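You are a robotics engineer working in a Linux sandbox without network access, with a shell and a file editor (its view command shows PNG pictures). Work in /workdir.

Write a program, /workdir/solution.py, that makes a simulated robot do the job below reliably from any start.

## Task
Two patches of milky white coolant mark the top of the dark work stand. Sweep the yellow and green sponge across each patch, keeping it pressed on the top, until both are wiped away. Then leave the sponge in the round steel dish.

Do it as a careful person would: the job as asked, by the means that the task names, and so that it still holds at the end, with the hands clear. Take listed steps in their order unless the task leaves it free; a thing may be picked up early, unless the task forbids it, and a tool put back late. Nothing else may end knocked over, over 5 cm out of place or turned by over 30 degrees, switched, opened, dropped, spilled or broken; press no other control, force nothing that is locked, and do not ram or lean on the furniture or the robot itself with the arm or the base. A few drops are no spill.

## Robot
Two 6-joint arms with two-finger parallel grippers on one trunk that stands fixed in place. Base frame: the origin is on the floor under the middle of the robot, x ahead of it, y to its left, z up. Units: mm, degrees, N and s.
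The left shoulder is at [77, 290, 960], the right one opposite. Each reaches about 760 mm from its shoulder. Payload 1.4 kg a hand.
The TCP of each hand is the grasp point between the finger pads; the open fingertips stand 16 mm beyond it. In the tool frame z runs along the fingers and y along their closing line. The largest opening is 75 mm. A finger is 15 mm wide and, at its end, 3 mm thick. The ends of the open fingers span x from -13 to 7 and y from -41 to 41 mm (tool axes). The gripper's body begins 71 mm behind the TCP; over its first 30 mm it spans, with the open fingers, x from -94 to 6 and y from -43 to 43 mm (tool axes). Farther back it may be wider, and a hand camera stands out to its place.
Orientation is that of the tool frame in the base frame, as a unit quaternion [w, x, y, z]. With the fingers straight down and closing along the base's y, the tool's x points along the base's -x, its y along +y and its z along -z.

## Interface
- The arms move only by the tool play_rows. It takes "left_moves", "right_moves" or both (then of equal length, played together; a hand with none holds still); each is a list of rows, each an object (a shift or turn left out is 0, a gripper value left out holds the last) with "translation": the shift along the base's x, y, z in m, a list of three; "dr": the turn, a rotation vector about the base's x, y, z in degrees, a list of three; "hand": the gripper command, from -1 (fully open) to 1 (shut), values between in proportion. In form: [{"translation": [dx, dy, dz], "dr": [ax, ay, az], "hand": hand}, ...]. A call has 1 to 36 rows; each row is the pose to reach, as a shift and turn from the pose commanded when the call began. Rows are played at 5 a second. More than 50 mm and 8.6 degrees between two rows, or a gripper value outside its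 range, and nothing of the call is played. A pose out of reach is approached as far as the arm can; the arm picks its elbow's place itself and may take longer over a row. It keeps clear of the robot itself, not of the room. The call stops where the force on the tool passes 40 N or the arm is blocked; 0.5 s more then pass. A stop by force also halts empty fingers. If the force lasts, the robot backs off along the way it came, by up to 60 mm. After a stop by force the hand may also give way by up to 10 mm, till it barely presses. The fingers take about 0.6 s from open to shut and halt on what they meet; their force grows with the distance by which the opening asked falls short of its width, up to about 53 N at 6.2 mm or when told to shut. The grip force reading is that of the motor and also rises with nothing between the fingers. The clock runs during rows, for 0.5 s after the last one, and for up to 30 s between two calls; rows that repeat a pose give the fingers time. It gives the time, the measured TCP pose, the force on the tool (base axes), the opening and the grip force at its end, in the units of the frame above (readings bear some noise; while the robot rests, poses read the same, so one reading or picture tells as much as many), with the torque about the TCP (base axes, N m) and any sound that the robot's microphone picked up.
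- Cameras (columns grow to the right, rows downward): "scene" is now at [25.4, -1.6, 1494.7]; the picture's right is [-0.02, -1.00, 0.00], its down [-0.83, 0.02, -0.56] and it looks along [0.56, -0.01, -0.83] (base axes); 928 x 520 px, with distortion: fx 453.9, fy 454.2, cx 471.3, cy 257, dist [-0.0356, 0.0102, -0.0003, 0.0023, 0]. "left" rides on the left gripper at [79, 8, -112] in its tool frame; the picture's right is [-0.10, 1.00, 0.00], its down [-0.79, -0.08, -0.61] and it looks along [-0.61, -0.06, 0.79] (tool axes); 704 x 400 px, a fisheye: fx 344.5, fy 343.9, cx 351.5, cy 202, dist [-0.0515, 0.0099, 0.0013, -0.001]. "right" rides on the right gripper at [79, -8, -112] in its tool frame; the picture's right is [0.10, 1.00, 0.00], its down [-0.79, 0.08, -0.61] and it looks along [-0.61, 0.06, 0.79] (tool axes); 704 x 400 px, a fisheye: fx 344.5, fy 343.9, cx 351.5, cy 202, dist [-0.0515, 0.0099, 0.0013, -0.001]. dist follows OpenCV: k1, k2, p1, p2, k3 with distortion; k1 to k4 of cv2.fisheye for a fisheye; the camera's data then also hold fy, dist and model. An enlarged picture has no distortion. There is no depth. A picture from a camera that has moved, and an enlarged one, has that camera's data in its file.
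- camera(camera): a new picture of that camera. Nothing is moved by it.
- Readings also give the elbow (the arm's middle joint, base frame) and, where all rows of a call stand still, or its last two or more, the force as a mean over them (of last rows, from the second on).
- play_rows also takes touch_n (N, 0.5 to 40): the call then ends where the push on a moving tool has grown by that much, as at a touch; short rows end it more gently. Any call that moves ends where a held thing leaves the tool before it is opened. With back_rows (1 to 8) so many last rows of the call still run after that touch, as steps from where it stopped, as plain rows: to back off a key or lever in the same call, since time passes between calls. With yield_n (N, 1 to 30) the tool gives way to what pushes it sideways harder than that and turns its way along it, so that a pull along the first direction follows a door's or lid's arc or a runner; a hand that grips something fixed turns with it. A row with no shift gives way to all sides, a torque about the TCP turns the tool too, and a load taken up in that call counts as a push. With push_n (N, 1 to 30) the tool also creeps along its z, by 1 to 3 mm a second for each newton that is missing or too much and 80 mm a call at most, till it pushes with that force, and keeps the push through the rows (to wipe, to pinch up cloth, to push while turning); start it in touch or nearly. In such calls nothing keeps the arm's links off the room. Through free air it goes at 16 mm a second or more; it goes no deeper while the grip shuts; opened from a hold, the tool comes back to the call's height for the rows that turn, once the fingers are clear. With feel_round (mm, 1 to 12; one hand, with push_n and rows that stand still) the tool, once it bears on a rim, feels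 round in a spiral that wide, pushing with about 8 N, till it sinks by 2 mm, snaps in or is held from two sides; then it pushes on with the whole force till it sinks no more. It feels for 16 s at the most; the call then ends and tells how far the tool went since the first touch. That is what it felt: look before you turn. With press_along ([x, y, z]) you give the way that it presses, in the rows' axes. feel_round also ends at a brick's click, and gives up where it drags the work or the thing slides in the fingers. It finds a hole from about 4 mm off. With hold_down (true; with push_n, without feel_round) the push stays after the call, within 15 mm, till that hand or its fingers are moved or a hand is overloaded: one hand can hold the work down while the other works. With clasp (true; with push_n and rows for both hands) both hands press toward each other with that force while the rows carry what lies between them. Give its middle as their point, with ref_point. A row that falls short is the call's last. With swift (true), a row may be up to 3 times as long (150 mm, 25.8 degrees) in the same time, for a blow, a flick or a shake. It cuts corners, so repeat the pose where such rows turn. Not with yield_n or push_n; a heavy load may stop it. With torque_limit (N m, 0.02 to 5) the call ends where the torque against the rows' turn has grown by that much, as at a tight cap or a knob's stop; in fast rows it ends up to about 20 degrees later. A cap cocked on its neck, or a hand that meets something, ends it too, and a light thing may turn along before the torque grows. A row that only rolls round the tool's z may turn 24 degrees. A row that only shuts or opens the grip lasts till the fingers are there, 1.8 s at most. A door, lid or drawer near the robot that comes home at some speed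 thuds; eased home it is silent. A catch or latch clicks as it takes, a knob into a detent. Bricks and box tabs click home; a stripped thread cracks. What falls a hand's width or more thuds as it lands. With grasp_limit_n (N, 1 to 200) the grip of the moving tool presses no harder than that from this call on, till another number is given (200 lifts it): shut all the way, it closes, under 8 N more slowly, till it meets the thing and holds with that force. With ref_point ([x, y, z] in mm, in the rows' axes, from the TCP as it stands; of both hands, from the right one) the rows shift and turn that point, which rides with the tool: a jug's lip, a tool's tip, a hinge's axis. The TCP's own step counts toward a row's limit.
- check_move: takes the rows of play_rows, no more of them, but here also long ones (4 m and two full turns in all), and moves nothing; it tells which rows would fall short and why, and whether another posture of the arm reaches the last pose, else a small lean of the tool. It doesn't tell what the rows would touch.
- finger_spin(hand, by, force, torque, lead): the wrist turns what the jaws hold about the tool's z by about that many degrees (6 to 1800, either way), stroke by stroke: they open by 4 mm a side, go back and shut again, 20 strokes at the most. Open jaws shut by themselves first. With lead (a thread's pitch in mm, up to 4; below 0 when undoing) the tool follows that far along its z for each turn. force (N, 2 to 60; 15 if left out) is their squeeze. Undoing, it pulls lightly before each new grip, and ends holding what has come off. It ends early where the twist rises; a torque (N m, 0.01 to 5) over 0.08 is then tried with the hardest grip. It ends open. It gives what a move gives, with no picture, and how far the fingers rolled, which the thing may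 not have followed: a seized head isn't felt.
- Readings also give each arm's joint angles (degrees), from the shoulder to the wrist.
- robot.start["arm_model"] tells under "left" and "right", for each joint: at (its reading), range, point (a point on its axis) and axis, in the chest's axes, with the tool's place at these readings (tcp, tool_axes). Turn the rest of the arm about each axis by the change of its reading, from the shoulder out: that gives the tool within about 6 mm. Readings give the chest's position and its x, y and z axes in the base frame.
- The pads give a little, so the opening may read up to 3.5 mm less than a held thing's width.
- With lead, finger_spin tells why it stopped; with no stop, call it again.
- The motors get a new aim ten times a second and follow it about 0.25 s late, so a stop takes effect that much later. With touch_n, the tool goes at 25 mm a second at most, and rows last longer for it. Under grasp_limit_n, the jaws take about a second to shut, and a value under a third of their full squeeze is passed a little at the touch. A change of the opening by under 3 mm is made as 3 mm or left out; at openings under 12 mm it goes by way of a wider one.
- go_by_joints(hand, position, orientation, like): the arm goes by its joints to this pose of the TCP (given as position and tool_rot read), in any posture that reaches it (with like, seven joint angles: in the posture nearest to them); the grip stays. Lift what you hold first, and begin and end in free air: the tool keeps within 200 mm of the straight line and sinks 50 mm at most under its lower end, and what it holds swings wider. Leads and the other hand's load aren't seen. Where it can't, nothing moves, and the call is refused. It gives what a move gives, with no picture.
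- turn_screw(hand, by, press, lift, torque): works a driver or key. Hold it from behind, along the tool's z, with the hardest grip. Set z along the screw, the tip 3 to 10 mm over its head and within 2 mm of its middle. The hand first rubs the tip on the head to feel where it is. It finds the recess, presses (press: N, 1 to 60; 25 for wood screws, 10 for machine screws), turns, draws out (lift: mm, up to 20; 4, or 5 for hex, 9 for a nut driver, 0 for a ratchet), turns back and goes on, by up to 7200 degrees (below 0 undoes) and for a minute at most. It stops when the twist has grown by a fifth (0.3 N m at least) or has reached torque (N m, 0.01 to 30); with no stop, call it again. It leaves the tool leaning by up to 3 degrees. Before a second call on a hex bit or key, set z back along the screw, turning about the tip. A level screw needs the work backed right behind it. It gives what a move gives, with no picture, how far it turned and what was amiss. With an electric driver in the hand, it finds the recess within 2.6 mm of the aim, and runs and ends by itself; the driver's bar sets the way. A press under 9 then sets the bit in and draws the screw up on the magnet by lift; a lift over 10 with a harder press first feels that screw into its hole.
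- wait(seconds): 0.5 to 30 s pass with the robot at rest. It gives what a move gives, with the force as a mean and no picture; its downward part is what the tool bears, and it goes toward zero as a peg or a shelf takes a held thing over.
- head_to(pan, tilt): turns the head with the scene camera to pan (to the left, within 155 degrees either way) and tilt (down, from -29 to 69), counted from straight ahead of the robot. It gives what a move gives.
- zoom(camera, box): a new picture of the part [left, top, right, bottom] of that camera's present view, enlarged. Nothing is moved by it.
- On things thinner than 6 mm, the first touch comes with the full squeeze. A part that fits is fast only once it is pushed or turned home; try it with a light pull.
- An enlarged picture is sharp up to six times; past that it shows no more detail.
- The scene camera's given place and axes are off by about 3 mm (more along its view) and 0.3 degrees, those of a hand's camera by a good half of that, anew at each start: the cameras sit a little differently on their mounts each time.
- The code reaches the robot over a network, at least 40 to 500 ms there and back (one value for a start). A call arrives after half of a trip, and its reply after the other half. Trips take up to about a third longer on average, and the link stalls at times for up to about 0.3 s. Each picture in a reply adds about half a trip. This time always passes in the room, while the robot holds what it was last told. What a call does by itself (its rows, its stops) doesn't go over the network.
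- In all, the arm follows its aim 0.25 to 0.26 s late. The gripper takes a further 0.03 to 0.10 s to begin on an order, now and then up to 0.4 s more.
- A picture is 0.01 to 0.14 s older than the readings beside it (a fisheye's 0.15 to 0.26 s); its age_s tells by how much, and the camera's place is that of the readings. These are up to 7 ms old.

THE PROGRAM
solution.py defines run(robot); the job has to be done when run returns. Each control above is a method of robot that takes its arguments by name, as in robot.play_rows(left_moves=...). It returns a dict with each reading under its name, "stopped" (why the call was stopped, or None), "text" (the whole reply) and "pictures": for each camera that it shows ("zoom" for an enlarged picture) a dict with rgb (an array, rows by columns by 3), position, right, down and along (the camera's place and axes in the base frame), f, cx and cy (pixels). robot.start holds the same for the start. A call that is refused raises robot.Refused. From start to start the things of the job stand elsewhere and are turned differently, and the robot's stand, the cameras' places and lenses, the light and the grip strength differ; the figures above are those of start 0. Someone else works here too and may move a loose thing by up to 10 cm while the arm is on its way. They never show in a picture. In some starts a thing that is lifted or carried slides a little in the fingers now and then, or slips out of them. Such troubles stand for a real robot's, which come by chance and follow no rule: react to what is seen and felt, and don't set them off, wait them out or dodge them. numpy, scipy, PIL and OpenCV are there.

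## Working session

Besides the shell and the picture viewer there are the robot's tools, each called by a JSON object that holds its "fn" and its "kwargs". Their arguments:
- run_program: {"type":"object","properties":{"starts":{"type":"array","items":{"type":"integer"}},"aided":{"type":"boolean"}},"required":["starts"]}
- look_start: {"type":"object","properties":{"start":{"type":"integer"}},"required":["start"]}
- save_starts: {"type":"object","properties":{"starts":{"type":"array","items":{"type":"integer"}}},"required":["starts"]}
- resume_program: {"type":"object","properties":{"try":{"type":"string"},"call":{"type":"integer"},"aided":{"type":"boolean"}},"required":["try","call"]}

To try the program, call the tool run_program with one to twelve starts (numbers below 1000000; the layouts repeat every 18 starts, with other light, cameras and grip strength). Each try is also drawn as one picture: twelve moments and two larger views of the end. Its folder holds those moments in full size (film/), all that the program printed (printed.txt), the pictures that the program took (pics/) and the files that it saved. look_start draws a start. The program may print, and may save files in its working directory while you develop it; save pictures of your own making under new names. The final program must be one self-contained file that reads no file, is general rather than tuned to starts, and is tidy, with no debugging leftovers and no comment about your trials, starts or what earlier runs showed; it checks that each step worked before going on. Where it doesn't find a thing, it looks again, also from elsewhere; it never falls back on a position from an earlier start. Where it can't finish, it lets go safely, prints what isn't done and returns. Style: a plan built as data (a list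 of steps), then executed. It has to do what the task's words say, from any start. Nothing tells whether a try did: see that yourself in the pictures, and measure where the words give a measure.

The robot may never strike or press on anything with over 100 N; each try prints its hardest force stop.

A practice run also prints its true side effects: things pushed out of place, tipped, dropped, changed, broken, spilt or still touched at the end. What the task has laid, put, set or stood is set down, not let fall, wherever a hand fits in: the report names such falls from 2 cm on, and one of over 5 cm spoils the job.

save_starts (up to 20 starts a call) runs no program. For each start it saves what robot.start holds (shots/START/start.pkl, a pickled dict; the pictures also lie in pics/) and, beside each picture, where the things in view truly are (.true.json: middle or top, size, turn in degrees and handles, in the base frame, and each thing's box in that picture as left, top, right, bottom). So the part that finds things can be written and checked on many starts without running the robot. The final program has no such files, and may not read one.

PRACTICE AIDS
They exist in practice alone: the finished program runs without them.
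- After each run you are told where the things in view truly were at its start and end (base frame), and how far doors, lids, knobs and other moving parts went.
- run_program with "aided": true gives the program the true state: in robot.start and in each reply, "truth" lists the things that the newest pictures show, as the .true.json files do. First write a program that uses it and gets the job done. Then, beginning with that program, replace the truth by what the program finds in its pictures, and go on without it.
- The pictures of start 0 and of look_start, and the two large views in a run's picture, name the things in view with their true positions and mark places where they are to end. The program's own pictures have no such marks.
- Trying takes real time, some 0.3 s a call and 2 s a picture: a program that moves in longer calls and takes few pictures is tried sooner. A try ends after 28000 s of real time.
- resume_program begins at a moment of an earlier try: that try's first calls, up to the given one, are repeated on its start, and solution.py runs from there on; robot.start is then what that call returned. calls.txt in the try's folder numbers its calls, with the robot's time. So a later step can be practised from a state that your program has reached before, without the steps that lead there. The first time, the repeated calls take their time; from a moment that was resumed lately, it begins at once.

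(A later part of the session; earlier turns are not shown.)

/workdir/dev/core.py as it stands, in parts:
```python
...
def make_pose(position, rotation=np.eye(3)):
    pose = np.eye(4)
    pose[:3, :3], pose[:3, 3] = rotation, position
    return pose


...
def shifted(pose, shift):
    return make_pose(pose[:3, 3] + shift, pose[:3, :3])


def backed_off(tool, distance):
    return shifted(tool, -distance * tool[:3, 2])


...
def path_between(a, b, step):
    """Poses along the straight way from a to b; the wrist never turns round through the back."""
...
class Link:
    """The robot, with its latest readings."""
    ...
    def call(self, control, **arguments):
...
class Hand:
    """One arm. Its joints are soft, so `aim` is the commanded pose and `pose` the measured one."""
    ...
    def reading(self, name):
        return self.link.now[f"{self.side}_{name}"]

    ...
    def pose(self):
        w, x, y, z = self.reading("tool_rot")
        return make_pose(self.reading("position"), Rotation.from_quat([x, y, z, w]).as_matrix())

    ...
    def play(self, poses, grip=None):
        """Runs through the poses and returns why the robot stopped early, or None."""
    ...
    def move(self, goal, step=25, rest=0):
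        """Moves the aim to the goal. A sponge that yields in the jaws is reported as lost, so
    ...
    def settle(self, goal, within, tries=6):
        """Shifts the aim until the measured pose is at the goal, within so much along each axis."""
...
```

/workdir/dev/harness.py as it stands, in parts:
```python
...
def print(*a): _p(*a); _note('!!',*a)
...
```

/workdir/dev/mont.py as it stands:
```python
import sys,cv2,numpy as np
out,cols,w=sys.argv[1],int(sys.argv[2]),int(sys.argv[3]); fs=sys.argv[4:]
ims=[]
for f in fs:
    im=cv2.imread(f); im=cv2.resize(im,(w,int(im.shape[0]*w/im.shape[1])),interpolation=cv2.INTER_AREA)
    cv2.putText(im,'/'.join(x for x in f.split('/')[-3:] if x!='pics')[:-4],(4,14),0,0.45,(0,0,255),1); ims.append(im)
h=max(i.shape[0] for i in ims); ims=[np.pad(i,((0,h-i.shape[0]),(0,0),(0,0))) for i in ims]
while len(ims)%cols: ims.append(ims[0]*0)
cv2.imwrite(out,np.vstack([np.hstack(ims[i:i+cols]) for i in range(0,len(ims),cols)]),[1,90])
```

{"fn": "resume_program", "kwargs": {"try": "011_start17", "call": 129, "aided": true}}

```text
start 17: the program ran to its end; ended at 195 s after 5 calls; force stops 0; side effects: crew sponge is still touched; picture: runs/012_start17/film.png
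truly, at the start (base frame, mm): sponge middle [472.0, -42.0, 736.0]; steel parts dish middle [368.0, 124.0, 741.0], turned 173.0 degrees; cast angle bracket middle [569.0, 101.0, 742.0], turned -69.0 degrees; cast angle bracket middle [571.0, 1.0, 742.0], turned -108.0 degrees; round aluminium billet middle [660.0, 150.0, 740.0], turned 30.0 degrees; turned pulley middle [655.0, 60.0, 733.0], turned 0.0 degrees; round aluminium billet middle [655.0, -30.0, 740.0], turned -30.0 degrees; stepped steel shaft middle [550.0, -278.0, 762.0], turned 120.0 degrees; dark work stand middle [475.0, -50.0, 360.0], turned -90.0 degrees; stepped steel shaft middle [665.0, -110.0, 762.0], turned -60.0 degrees; hex key middle [615.0, -190.0, 722.0], turned -80.0 degrees
truly, at the end (base frame, mm): sponge middle [370.0, 117.0, 847.0]; steel parts dish middle [368.0, 124.0, 741.0], turned 173.0 degrees; cast angle bracket middle [569.0, 101.0, 742.0], turned -69.0 degrees; cast angle bracket middle [571.0, 1.0, 742.0], turned -108.0 degrees; round aluminium billet middle [660.0, 150.0, 740.0], turned 30.0 degrees; turned pulley middle [655.0, 60.0, 733.0], turned 0.0 degrees; dark work stand middle [475.0, -50.0, 360.0], turned -90.0 degrees; round aluminium billet middle [655.0, -30.0, 740.0], turned -30.0 degrees; stepped steel shaft middle [665.0, -110.0, 762.0], turned -60.0 degrees; stepped steel shaft middle [550.0, -278.0, 762.0], turned 120.0 degrees; hex key middle [615.0, -190.0, 722.0], turned -80.0 degrees
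truly, parts that move: low pedestal fan rotor turns from 0 (shut) to 360 (open) degrees: 0 at the start, 0 to 0 on the way, 0 at the end
[('sponge', [377.0, -68.0, 811.0], None), ('steel parts dish', [368.0, 124.0, 741.0], 173.0)]
191.4 [356.7, -25.3, 875.2] [-9.3, 8.8, -2.0] [46.6, 44.9, 0.0, 65.3, 64.9, 94.9, 29.8] stopped in row 3 (left hand): the arm was blocked; the commanded pose is now the measured one
[('sponge', [310.0, 7.0, 816.0], None), ('steel parts dish', [368.0, 124.0, 741.0], 173.0)]
194.4 [372.7, 125.7, 860.3] [0.1, -0.3, -1.5] [29.4, 29.3, 0.0, 94.7, 52.5, 94.0, 12.8] None
[('sponge', [370.0, 117.0, 847.0], None), ('steel parts dish', [368.0, 124.0, 741.0], 173.0)]
```

```bash
cd /workdir && cat dev/core.py > solution.py && cat >> solution.py <<'EOF'

def run(robot):
    def show(r):
        print(r['clock'],r['left_position'],r['left_contact_force'],r['left_joint angles'],r['stopped'])
    def dish():
        r=robot.camera(camera='left')
        print('  ',r.get('clock'),r.get('left_position'),r['pictures']['left']['position'],[(t['name'],t['centre']) for t in r['truth'] if t['name'] in('sponge',)])
    dish()
    show(robot.play_rows(left_moves=[{'translation':[-0.012*k,0.016*k,0.012*k]} for k in (1,2,3)]))
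    for _ in range(6): dish()
    show(robot.wait(seconds=0.5)); dish()
    print('out again')
    show(robot.play_rows(left_moves=[{'translation':[0.003*k,-0.004*k,-0.003*k]} for k in range(1,12)])); dish()
    print('in again')
    show(robot.play_rows(left_moves=[{'translation':[-0.012*k,0.016*k,0.012*k]} for k in (1,2,3)])); dish(); dish()
EOF
```

```text
(no output)
```

{"fn": "resume_program", "kwargs": {"try": "011_start17", "call": 129, "aided": true}}

```text
start 17: the program ran to its end; ended at 200 s after 15 calls; force stops 0; side effects: crew sponge is still touched; picture: runs/013_start17/film.png
truly, at the start (base frame, mm): sponge middle [472.0, -42.0, 736.0]; steel parts dish middle [368.0, 124.0, 741.0], turned 173.0 degrees; cast angle bracket middle [569.0, 101.0, 742.0], turned -69.0 degrees; cast angle bracket middle [571.0, 1.0, 742.0], turned -108.0 degrees; round aluminium billet middle [660.0, 150.0, 740.0], turned 30.0 degrees; turned pulley middle [655.0, 60.0, 733.0], turned 0.0 degrees; round aluminium billet middle [655.0, -30.0, 740.0], turned -30.0 degrees; stepped steel shaft middle [550.0, -278.0, 762.0], turned 120.0 degrees; dark work stand middle [475.0, -50.0, 360.0], turned -90.0 degrees; stepped steel shaft middle [665.0, -110.0, 762.0], turned -60.0 degrees; hex key middle [615.0, -190.0, 722.0], turned -80.0 degrees
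truly, at the end (base frame, mm): sponge middle [328.0, -14.0, 840.0]; steel parts dish middle [368.0, 124.0, 741.0], turned 173.0 degrees; cast angle bracket middle [569.0, 101.0, 742.0], turned -69.0 degrees; dark work stand middle [475.0, -50.0, 360.0], turned -90.0 degrees; turned pulley middle [655.0, 60.0, 733.0], turned 0.0 degrees; stepped steel shaft middle [550.0, -278.0, 762.0], turned 120.0 degrees; hex key middle [615.0, -190.0, 722.0], turned -80.0 degrees; stepped steel shaft middle [665.0, -110.0, 762.0], turned -60.0 degrees; round aluminium billet middle [660.0, 150.0, 740.0], turned 30.0 degrees; stepped steel shaft middle [665.0, -275.0, 762.0], turned -90.0 degrees
   None None [308.  -39.6 937.2] [('sponge', [377.0, -68.0, 811.0])]
191.4 [356.5, -25.1, 875.2] [-7.6, 9.3, -0.8] [46.6, 45.0, 0.0, 65.0, 65.1, 94.9, 29.8] stopped in row 3 (left hand): the arm was blocked; the commanded pose is now the measured one
   None None [270.3   5.7 976.9] [('sponge', [308.0, 9.0, 815.0])]
   None None [270.4   5.1 977.5] [('sponge', [307.0, 10.0, 812.0])]
   None None [268.9   7.4 973.4] [('sponge', [307.0, 9.0, 813.0])]
   None None [269.3   6.9 975.1] [('sponge', [315.0, 1.0, 821.0])]
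   None None [269.    7.2 974.9] [('sponge', [321.0, -5.0, 826.0])]
   None None [269.1   7.2 974.9] [('sponge', [327.0, -13.0, 833.0])]
194.4 [355.2, -23.2, 871.0] [-6.7, 8.1, -2.1] [46.6, 45.7, 0.0, 64.8, 65.6, 94.9, 29.8] None
   None None [269.5   6.4 976. ] [('sponge', [347.0, -35.0, 856.0])]
out again
197.6 [387.3, -63.4, 834.0] [1.8, -1.3, 0.7] [47.1, 69.3, 0.0, 29.1, 79.5, 94.9, 30.2] None
   None None [305.6 -37.5 940.4] [('sponge', [390.0, -83.0, 830.0])]
in again
199.2 [355.3, -23.5, 868.8] [2.0, -2.5, -0.6] [46.6, 45.3, 0.0, 66.0, 64.3, 94.9, 29.9] None
   None None [266.9   8.9 977.1] [('sponge', [321.0, -7.0, 829.0])]
   None None [266.    9.9 978.1] [('sponge', [324.0, -10.0, 836.0])]
```

```bash
cd /workdir && ls runs/013_start17/pics/*.png | tail -12; f=($(ls runs/013_start17/pics/*left.png | tail -11)); python dev/mont.py view/a.jpg 3 500 ${f[0]} ${f[1]} ${f[4]} ${f[7]} ${f[8]} ${f[9]}
```

```text
runs/013_start17/pics/158_left.png
runs/013_start17/pics/160_left.png
runs/013_start17/pics/161_left.png
runs/013_start17/pics/162_left.png
runs/013_start17/pics/163_left.png
runs/013_start17/pics/164_left.png
runs/013_start17/pics/165_left.png
runs/013_start17/pics/167_left.png
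runs/013_start17/pics/169_left.png
runs/013_start17/pics/172_left.png
runs/013_start17/pics/173_left.png
```

View /workdir/view/a.jpg

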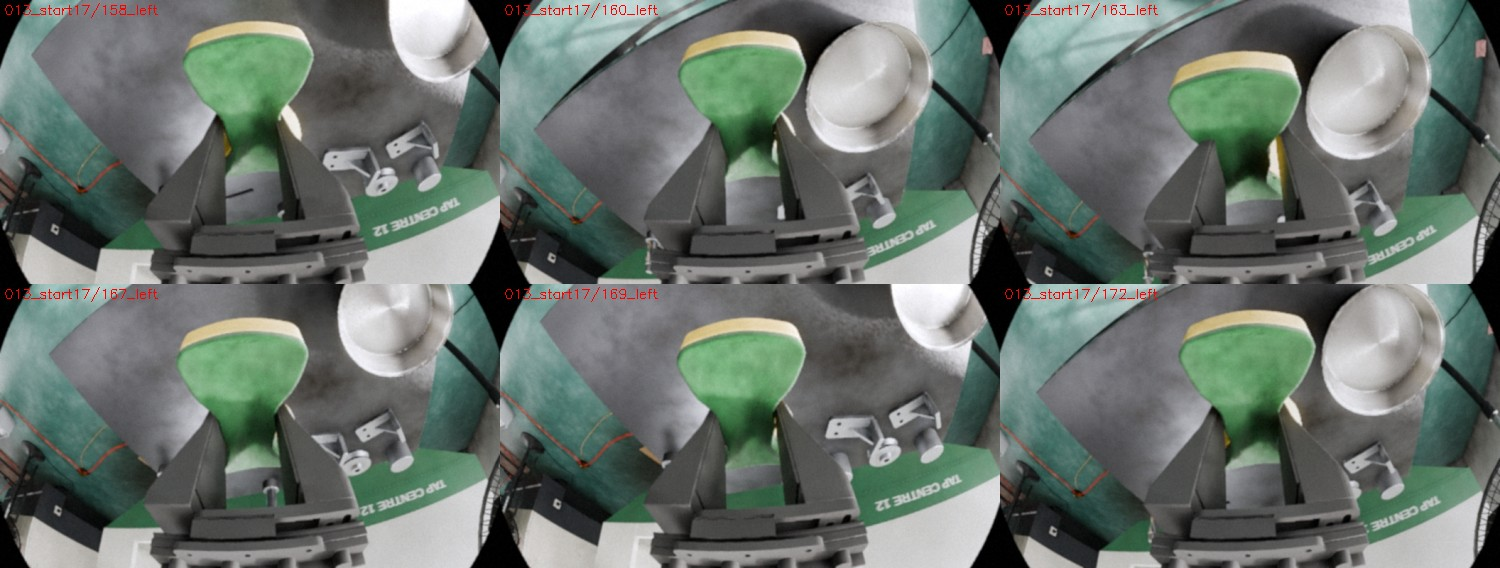

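```bash
cd /workdir && cat dev/core.py > solution.py && cat >> solution.py <<'EOF'

def run(robot):
    np.set_printoptions(precision=0,suppress=True,linewidth=150)
    link=Link(robot); hand=Hand.__new__(Hand); hand.link=link; hand.side='left'; hand.aim=hand.pose; hand.camera_error=None
    base=np.array([77,290.]); out=np.r_[hand.pose[:2,3]-base,0]; r0=np.linalg.norm(out); out/=r0
    R=hand.pose[:3,:3]
    def off():
        r=robot.camera(camera='left'); t=[t['centre'] for t in r['truth'] if t['name']=='sponge']
        d=np.array(t[0])-hand.pose[:3,3]; return np.array([d@out,d[2]])
    def go(r,step,z=830,wait=4):
        goal=make_pose(np.r_[base,z]+out*r,R); q0=np.array(hand.reading('joint angles'))[[1,3,4]]
        st=hand.play(path_between(hand.aim,goal,step)); a=off(); q=np.array(hand.reading('joint angles'))[[1,3,4]]
        link.call('wait',seconds=wait)
        print(r,step,q0,q,a,off(),(st or '')[:50])
    print(r0,off())
    go(440,4); go(400,4); go(340,25); go(400,25); go(340,12); go(430,25); go(380,25); go(450,12); go(400,12); go(450,25); go(400,25); go(465,8); go(400,8);go(465,8); go(400,20)
EOF
```

```text
(no output)
```

{"fn": "resume_program", "kwargs": {"try": "011_start17", "call": 129, "aided": true}}

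```text
start 17: the program ran to its end; ended at 297 s after 61 calls; force stops 0; side effects: crew sponge is still touched; picture: runs/014_start17/film.png
truly, at the start (base frame, mm): sponge middle [472.0, -42.0, 736.0]; steel parts dish middle [368.0, 124.0, 741.0], turned 173.0 degrees; cast angle bracket middle [569.0, 101.0, 742.0], turned -69.0 degrees; cast angle bracket middle [571.0, 1.0, 742.0], turned -108.0 degrees; round aluminium billet middle [660.0, 150.0, 740.0], turned 30.0 degrees; turned pulley middle [655.0, 60.0, 733.0], turned 0.0 degrees; round aluminium billet middle [655.0, -30.0, 740.0], turned -30.0 degrees; stepped steel shaft middle [550.0, -278.0, 762.0], turned 120.0 degrees; dark work stand middle [475.0, -50.0, 360.0], turned -90.0 degrees; stepped steel shaft middle [665.0, -110.0, 762.0], turned -60.0 degrees; hex key middle [615.0, -190.0, 722.0], turned -80.0 degrees
truly, at the end (base frame, mm): sponge middle [337.0, -25.0, 813.0]; steel parts dish middle [368.0, 124.0, 741.0], turned 173.0 degrees; dark work stand middle [475.0, -50.0, 360.0], turned -90.0 degrees; cast angle bracket middle [569.0, 101.0, 742.0], turned -69.0 degrees; hex key middle [615.0, -190.0, 722.0], turned -80.0 degrees; stepped steel shaft middle [550.0, -278.0, 762.0], turned 120.0 degrees; turned pulley middle [655.0, 60.0, 733.0], turned 0.0 degrees; stepped steel shaft middle [665.0, -110.0, 762.0], turned -60.0 degrees; round aluminium billet middle [660.0, 150.0, 740.0], turned 30.0 degrees; stepped steel shaft middle [665.0, -275.0, 762.0], turned -90.0 degrees
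476.2707213339909 [ -9. -20.]
440 4 [74. 21. 83.] [56. 60. 65.] [-27. -35.] [  2. -16.] stopped in row 10 (left hand): the arm was blocked
400 4 [56. 59. 64.] [46. 74. 57.] [  5. -16.] [  4. -16.] 
340 25 [46. 74. 57.] [33. 96. 48.] [  5. -14.] [  6. -14.] 
400 25 [32. 96. 48.] [44. 75. 57.] [  5. -14.] [  4. -15.] 
340 12 [44. 75. 57.] [32. 96. 48.] [  6. -15.] [  6. -14.] 
430 25 [32. 96. 48.] [52. 61. 63.] [  4. -15.] [  4. -15.] 
380 25 [52. 61. 63.] [41. 82. 53.] [  4. -16.] [  5. -15.] 
450 12 [41. 82. 53.] [58. 48. 69.] [  4. -15.] [  4. -15.] 
400 12 [58. 48. 69.] [46. 74. 57.] [  4. -16.] [  4. -16.] 
450 25 [46. 74. 57.] [59. 46. 70.] [ 10. -10.] [  3. -16.] 
400 25 [59. 46. 70.] [46. 74. 57.] [ -0. -19.] [  4. -15.] 
465 8 [46. 74. 57.] [66. 34. 76.] [12. -5.] [  0. -17.] 
400 8 [66. 34. 76.] [45. 74. 57.] [  4. -16.] [  4. -16.] 
465 8 [45. 74. 57.] [66. 34. 77.] [16. -4.] [  0. -17.] 
400 20 [66. 33. 76.] [45. 76. 56.] [-23. -33.] [  4. -15.]
```

```bash
cd /workdir && python - <<'EOF'
import pickle
log=pickle.load(open('runs/011_start17/log.pkl','rb'))
print(log[183][2]['stopped'])
EOF
cat dev/core.py > solution.py && cat >> solution.py <<'EOF'

def run(robot):
    np.set_printoptions(precision=1,suppress=True,linewidth=150)
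    link=Link(robot); hand=Hand.__new__(Hand); hand.link=link; hand.side='left'; hand.camera_error=None
    link.call('wait',seconds=0.5); hand.aim=hand.pose
    def truth():
        r=robot.camera(camera='left'); T={t['name']:np.array(t['centre']) for t in r['truth']}
        return T['sponge'],T.get('steel parts dish')
    s,d=truth(); print(s,d,hand.pose[:3,3])
    goal=shifted(hand.pose,np.r_[d[:2]-s[:2],-25]); hand.settle(goal,(1.5,1.5,2)); print(truth(),hand.pose[:3,3])
    for _ in range(12):
        lack=(goal-hand.pose)[:3,3]
        hand.move(shifted(hand.aim,np.r_[lack[:2],-3]),rest=2); print(truth(),hand.pose[:3,3],hand.reading('contact_force'))
        if hand.support>5: break
    print(hand.play([hand.aim]*5,grip=-0.3),hand.pose[:3,3],hand.reading('contact_force'),truth())
    print(hand.play([hand.aim]*5,grip=-1),hand.pose[:3,3],hand.reading('contact_force'),truth())
    hand.move(backed_off(hand.aim,70),12); print(truth())
EOF
```

```text
stopped in row 1 (left hand): the force on the tool passed its limit at 40 N (the readings are from after the stop); the commanded pose is now the measured one
```

{"fn": "resume_program", "kwargs": {"try": "011_start17", "call": 175, "aided": true}}

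```text
start 17: the program ran to its end; ended at 265 s after 26 calls; force stops 0; side effects: parts dish was pushed out of place; picture: runs/015_start17/film.png
truly, at the start (base frame, mm): sponge middle [472.0, -42.0, 736.0]; steel parts dish middle [368.0, 124.0, 741.0], turned 173.0 degrees; cast angle bracket middle [569.0, 101.0, 742.0], turned -69.0 degrees; cast angle bracket middle [571.0, 1.0, 742.0], turned -108.0 degrees; round aluminium billet middle [660.0, 150.0, 740.0], turned 30.0 degrees; turned pulley middle [655.0, 60.0, 733.0], turned 0.0 degrees; round aluminium billet middle [655.0, -30.0, 740.0], turned -30.0 degrees; stepped steel shaft middle [550.0, -278.0, 762.0], turned 120.0 degrees; dark work stand middle [475.0, -50.0, 360.0], turned -90.0 degrees; stepped steel shaft middle [665.0, -110.0, 762.0], turned -60.0 degrees; hex key middle [615.0, -190.0, 722.0], turned -80.0 degrees
truly, at the end (base frame, mm): sponge middle [353.0, 96.0, 750.0]; steel parts dish middle [352.0, 96.0, 741.0], turned 124.0 degrees; cast angle bracket middle [569.0, 101.0, 742.0], turned -69.0 degrees; cast angle bracket middle [571.0, 1.0, 742.0], turned -108.0 degrees; dark work stand middle [475.0, -50.0, 360.0], turned -90.0 degrees; round aluminium billet middle [660.0, 150.0, 740.0], turned 30.0 degrees; round aluminium billet middle [655.0, -30.0, 740.0], turned -30.0 degrees; stepped steel shaft middle [665.0, -110.0, 762.0], turned -60.0 degrees; stepped steel shaft middle [550.0, -278.0, 762.0], turned 120.0 degrees; hex key middle [615.0, -190.0, 722.0], turned -80.0 degrees
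truly, parts that move: low pedestal fan rotor turns from 0 (shut) to 360 (open) degrees: 0 at the start, 0 to 0 on the way, 0 at the end
[355.  93. 786.] [352.  96. 741.] [359.7 102.5 804.7]
(array([354.,  94., 762.]), array([352.,  96., 741.])) [357.6 103.8 781. ]
(array([352.,  95., 759.]), array([352.,  96., 741.])) [356.6 105.1 778.5] [-0.7, -0.6, 1.3]
(array([352.,  96., 756.]), array([352.,  96., 741.])) [356.2 105.  775.1] [-0.2, -0.4, 2.1]
(array([353.,  97., 753.]), array([352.,  96., 741.])) [356.9 106.3 772.4] [-1.7, -0.4, 2.0]
(array([353.,  96., 753.]), array([352.,  96., 741.])) [357.  105.5 771.3] [-0.6, 0.5, 2.6]
(array([353.,  96., 752.]), array([352.,  96., 741.])) [357.3 105.8 769.9] [-0.4, 0.4, 3.1]
(array([353.,  96., 752.]), array([352.,  96., 741.])) [357.2 105.2 768.6] [0.0, -0.4, 4.8]
(array([353.,  96., 751.]), array([352.,  96., 741.])) [356.9 105.4 766.5] [1.0, 0.2, 4.5]
(array([354.,  96., 751.]), array([352.,  96., 741.])) [356.8 105.1 765.5] [0.0, -0.3, 6.9]
None [356.7 105.2 763.6] [-0.2, -0.1, 5.4] (array([354.,  96., 750.]), array([352.,  96., 741.]))
None [353.6 106.8 756.2] [-0.5, 0.8, 1.2] (array([353.,  96., 750.]), array([352.,  96., 741.]))
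(array([353.,  96., 750.]), array([352.,  96., 741.]))
```

```bash
cd /workdir && cat > dev/tr.sh <<'EOF'
#!/bin/bash
# tr.sh run from to  (call numbers)
sed -e 's/ steel \[[^]]*\]//; s/\.0\([],]\)/\1/g; s/<line_up<pick_up//; s/<touch_down//; s/, /,/g' runs/$1/trace.txt | awk -v a=$2 -v b=$3 '/^[0-9]/{n=$1} n>=a && n<=b' | cut -c1-${4:-125}
EOF
chmod +x dev/tr.sh; grep -n -B1 '!!' runs/011_start9/trace.txt | grep -v '^--' | cut -c1-110; dev/tr.sh 011_start9 20 66
```

```text
89-78 creep<line_up<pick_up t87.8 r n1 [564.6, -147.1, 770.3] F[13.2, 3.6, -2.0] g75.0/0.1 q[12, 66, 0, 49, 61
90:!! Trying to wipe both patches away: the right hand does not get down to the sponge.
136-119 creep<line_up<pick_up t128.9 r n1 [560.7, -142.3, 766.1] F[14.3, 3.4, -1.2] g75.0/0.1 q[13, 73, 0, 37,
137:!! Trying to wipe both patches away: the right hand does not get down to the sponge.
293-    fit_sponge ([453.2, -10.4, 721.6], -8.2, [4.6, -1.6])
294:!! Trying to leave the sponge in the dish: the sponge does not lie as it was seen.
311-    fit_sponge ([434.0, 15.0, 736.3], -17.4, [1.2, 1.4])
312:!! Trying to leave the sponge in the dish: the sponge does not lie as it was seen.
347-    find_sponge_end 65
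348:!! Trying to leave the sponge in the dish: the dish cannot be reached with this grasp.
396-    find_sponge_end 55
397:!! Trying to leave the sponge in the dish: the dish cannot be reached with this grasp.
445-    find_sponge_end 71
446:!! Trying to leave the sponge in the dish: the dish cannot be reached with this grasp.
492-    find_sponge_end 65
493:!! Trying to leave the sponge in the dish: the dish cannot be reached with this grasp.
542-    find_sponge_end 66
543:!! Trying to leave the sponge in the dish: the dish cannot be reached with this grasp.
590-    fit_sponge None
591:!! Trying to leave the sponge in the dish: the sponge does not lie as it was seen.
594-480 park<recover t560.6 l n10 [243.8, 285.7, 998.2] F[1.8, -1.7, 2.0] g74.8/0.1 q[4, -14, 0, 112, 76, 90, 
595:!! Not done: leave the sponge in the dish.
20 lower<draw_nearer t25.5 r n3 [657.6,-154.6,769.1] F[9,1.8,1.5] g30.4/0.1 q[13,80,0,23,45,89,0] 
21 lower<draw_nearer t26.7 r n3 [656.1,-154.8,769.3] F[7.5,1.8,2.6] g30.4/0.0 q[13,79,0,25,44,89,0] 
22 lower<draw_nearer t28.0 r n3 [658.8,-154.6,770.4] F[5.1,1.1,3.2] g30.4/0.1 q[13,80,0,24,44,89,0] 
23 lower<draw_nearer t29.2 r n3 [659.3,-154.3,767.3] F[4.8,1.3,3.1] g30.4/0.0 q[13,80,0,25,43,89,0] 
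24 lower<draw_nearer t30.5 r n3 [659.2,-154.2,766.8] F[6.4,1.5,3.6] g30.4/0.0 q[13,79,0,26,43,89,0] 
25 draw_nearer t33.8 r n13 [590.7,-136.4,769.7] F[8.2,0.3,0.8] g30.4/0.0 q[17,54,0,78,12,92,3] 
26 draw_nearer t35.6 r n6 [560.4,-141.9,788.5] F[-0.2,-0.2,-2.9] g30.4/0.1 q[18,50,0,78,23,92,3] 
27 grip<draw_nearer t37.5 r n5 [561.6,-140.8,790.5] F[0.1,-0.5,-2.6] g74.8/0.1 q[18,50,0,77,23,92,3] 
28 rise<park<survey t38.8 r n3 [558.9,-142.4,847.9] F[-0.2,-0.2,-3] g74.8/0.1 q[18,45,0,72,35,92,3] 
29 park<survey t41.6 r n11 [240.7,-284.3,998.8] F[2.6,2.4,1.5] g74.8/0.0 q[4,-14,0,112,77,90,4] 
30 look<survey sponge[568,-147,736]
    find_dish [534. 136.]
    find_sponge ([563.9,-143.2],-87)
31 approach<pick_up t45.7 r n15 [527.3,-154.7,877.2] F[-11.9,-4,-2] g74.8/0.1 q[13,52,0,51,76,94,100] 
32 approach<pick_up t47.2 r n4 [565.4,-143,805.6] F[-12,-4.1,-0.4] g74.8/0.0 q[14,70,0,32,77,94,101] 
33 sight sponge[568,-147,736]
    fit_sponge ([573.2,-140.1,739.5],-86.2,[-2.2,-3.6])
34 settle t48.7 r n2 [567,-139.7,773.8] F[-3.2,-0.3,0.7] g74.8/0.0 q[13,71,0,39,68,92,99] 
35 settle t49.6 r n1 [570.1,-144.1,778.9] F[-8.7,-2,-0.8] g74.8/0.2 q[13,69,0,41,67,92,99] 
36 settle t50.5 r n1 [573.2,-142.5,784] F[11.6,3.2,-1.4] g74.8/0.0 q[13,69,0,41,67,92,99] 
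37 grip<calibrate_camera t52.5 r n5 [572.8,-142.8,787.5] F[-2.9,0,-1.1] g3.0/0.1 q[13,68,0,41,67,91,99] 
38 calibrate_camera sponge[568,-147,736]
    find_fingertip [-9.89230944  3.62830372]
39 grip<calibrate_camera t54.8 r n5 [573.5,-142.2,786.9] F[6.7,1.6,-0.3] g75.0/0.1 q[13,68,0,41,66,92,99] 
40 sight sponge[568,-147,736]
    fit_sponge ([573.3,-142.3,734.8],-86.1,[-1.7,-3.5])
41 creep t56.0 r n1 [570.6,-142.7,785] F[9.3,3.1,-0.6] g75.0/0.1 q[13,67,0,43,66,92,99] 
42 creep t56.8 r n1 [570.6,-143,784.2] F[-3.8,-2.5,-0.6] g75.0/0.1 q[13,67,0,43,65,92,99] 
43 creep t57.7 r n1 [573.4,-142.7,785.5] F[-3.9,-0.8,0.1] g75.0/0.1 q[13,67,0,43,65,92,99] 
44 creep t58.5 r n1 [571.5,-142.7,780.7] F[5.9,2.4,-1.1] g75.0/0.1 q[13,68,0,44,64,92,99] 
45 creep t59.4 r n1 [572.9,-142,780.3] F[4.1,0.5,0.1] g75.0/0.0 q[13,68,0,44,64,92,99] 
46 creep t60.3 r n1 [574.5,-141.8,779.4] F[3.6,0.7,0.4] g75.0/0.1 q[13,68,0,44,63,92,99] 
47 creep t61.1 r n1 [566.5,-143.3,766.5] F[9.5,2.2,-1.1] g75.0/0.0 q[13,68,0,46,62,92,99] 
48 sight sponge[568,-147,736]
    fit_sponge ([572.6,-143.3,735.4],-85.8,[-1.7,-4])
49 creep t62.2 r n1 [576.9,-141.5,780.9] F[-6.9,-0.9,0.8] g75.0/0.1 q[13,68,0,44,63,92,99] 
50 creep t63.1 r n1 [565.2,-145.3,766.5] F[10.6,2.3,-1.8] g75.0/0.0 q[13,67,0,48,62,92,99] 
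51 creep t64.0 r n1 [578.1,-142.4,785.4] F[-9.5,-1.2,0] g75.0/0.1 q[12,67,0,44,63,92,99] 
52 creep t64.9 r n1 [563.6,-146.3,765.4] F[-2.6,-0.6,-1.5] g75.0/0.1 q[12,67,0,49,61,91,99] 
53 creep t65.8 r n1 [580.9,-144,787.2] F[-13.7,-2.4,0.9] g75.0/0.0 q[12,67,0,43,64,91,98] 
54 creep t66.7 r n1 [562.6,-147.7,764.7] F[12,3.2,-2.7] g75.0/0.1 q[12,67,0,49,61,91,98] 
55 creep t67.5 r n1 [580.9,-144.2,788.1] F[-10.6,-1.5,1.9] g75.0/0.0 q[12,67,0,43,63,91,98] 
56 creep t68.4 r n1 [560.3,-148.2,763.7] F[11.9,2.3,-3.3] g75.0/0.1 q[12,66,0,50,60,91,98] 
57 creep t69.3 r n1 [580.4,-144.3,783.4] F[-15.2,-3.3,1.4] g75.0/0.1 q[12,68,0,42,64,91,98] 
58 creep t70.2 r n1 [565.1,-147.2,769.3] F[10.6,2.7,-1.1] g75.0/0.0 q[12,67,0,48,62,91,98] 
59 creep t71.1 r n1 [578.1,-145,785.9] F[-12.2,-2.6,1.5] g75.0/0.2 q[12,67,0,45,63,91,98] 
60 creep t71.9 r n1 [562.1,-147.5,766.1] F[10.3,1,-2] g75.0/0.0 q[12,66,0,49,61,91,98] 
61 creep t72.8 r n1 [581.2,-143.8,787.8] F[-11.6,-2.1,1.4] g75.0/0.0 q[12,67,0,43,64,91,98] 
62 creep t73.7 r n1 [561.1,-148.1,766] F[12.1,2.8,-1.4] g75.0/0.0 q[12,66,0,50,61,91,98] 
63 creep t74.5 r n1 [581.6,-144,785.9] F[-12.3,-2.4,0.9] g75.0/0.1 q[12,68,0,42,64,91,98] 
64 creep t75.4 r n1 [561.3,-147.8,766.4] F[11.5,2.2,-1.6] g75.0/0.0 q[12,66,0,50,61,91,98] 
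65 creep t76.5 r n1 [579,-144.8,783] F[-14.4,-3.2,0.7] g75.0/0.1 q[12,68,0,43,64,91,98] 
66 creep t77.3 r n1 [565.3,-147.4,766.2] F[15.1,4.5,-3] g75.0/0.1 q[12,67,0,48,61,91,98] 
```

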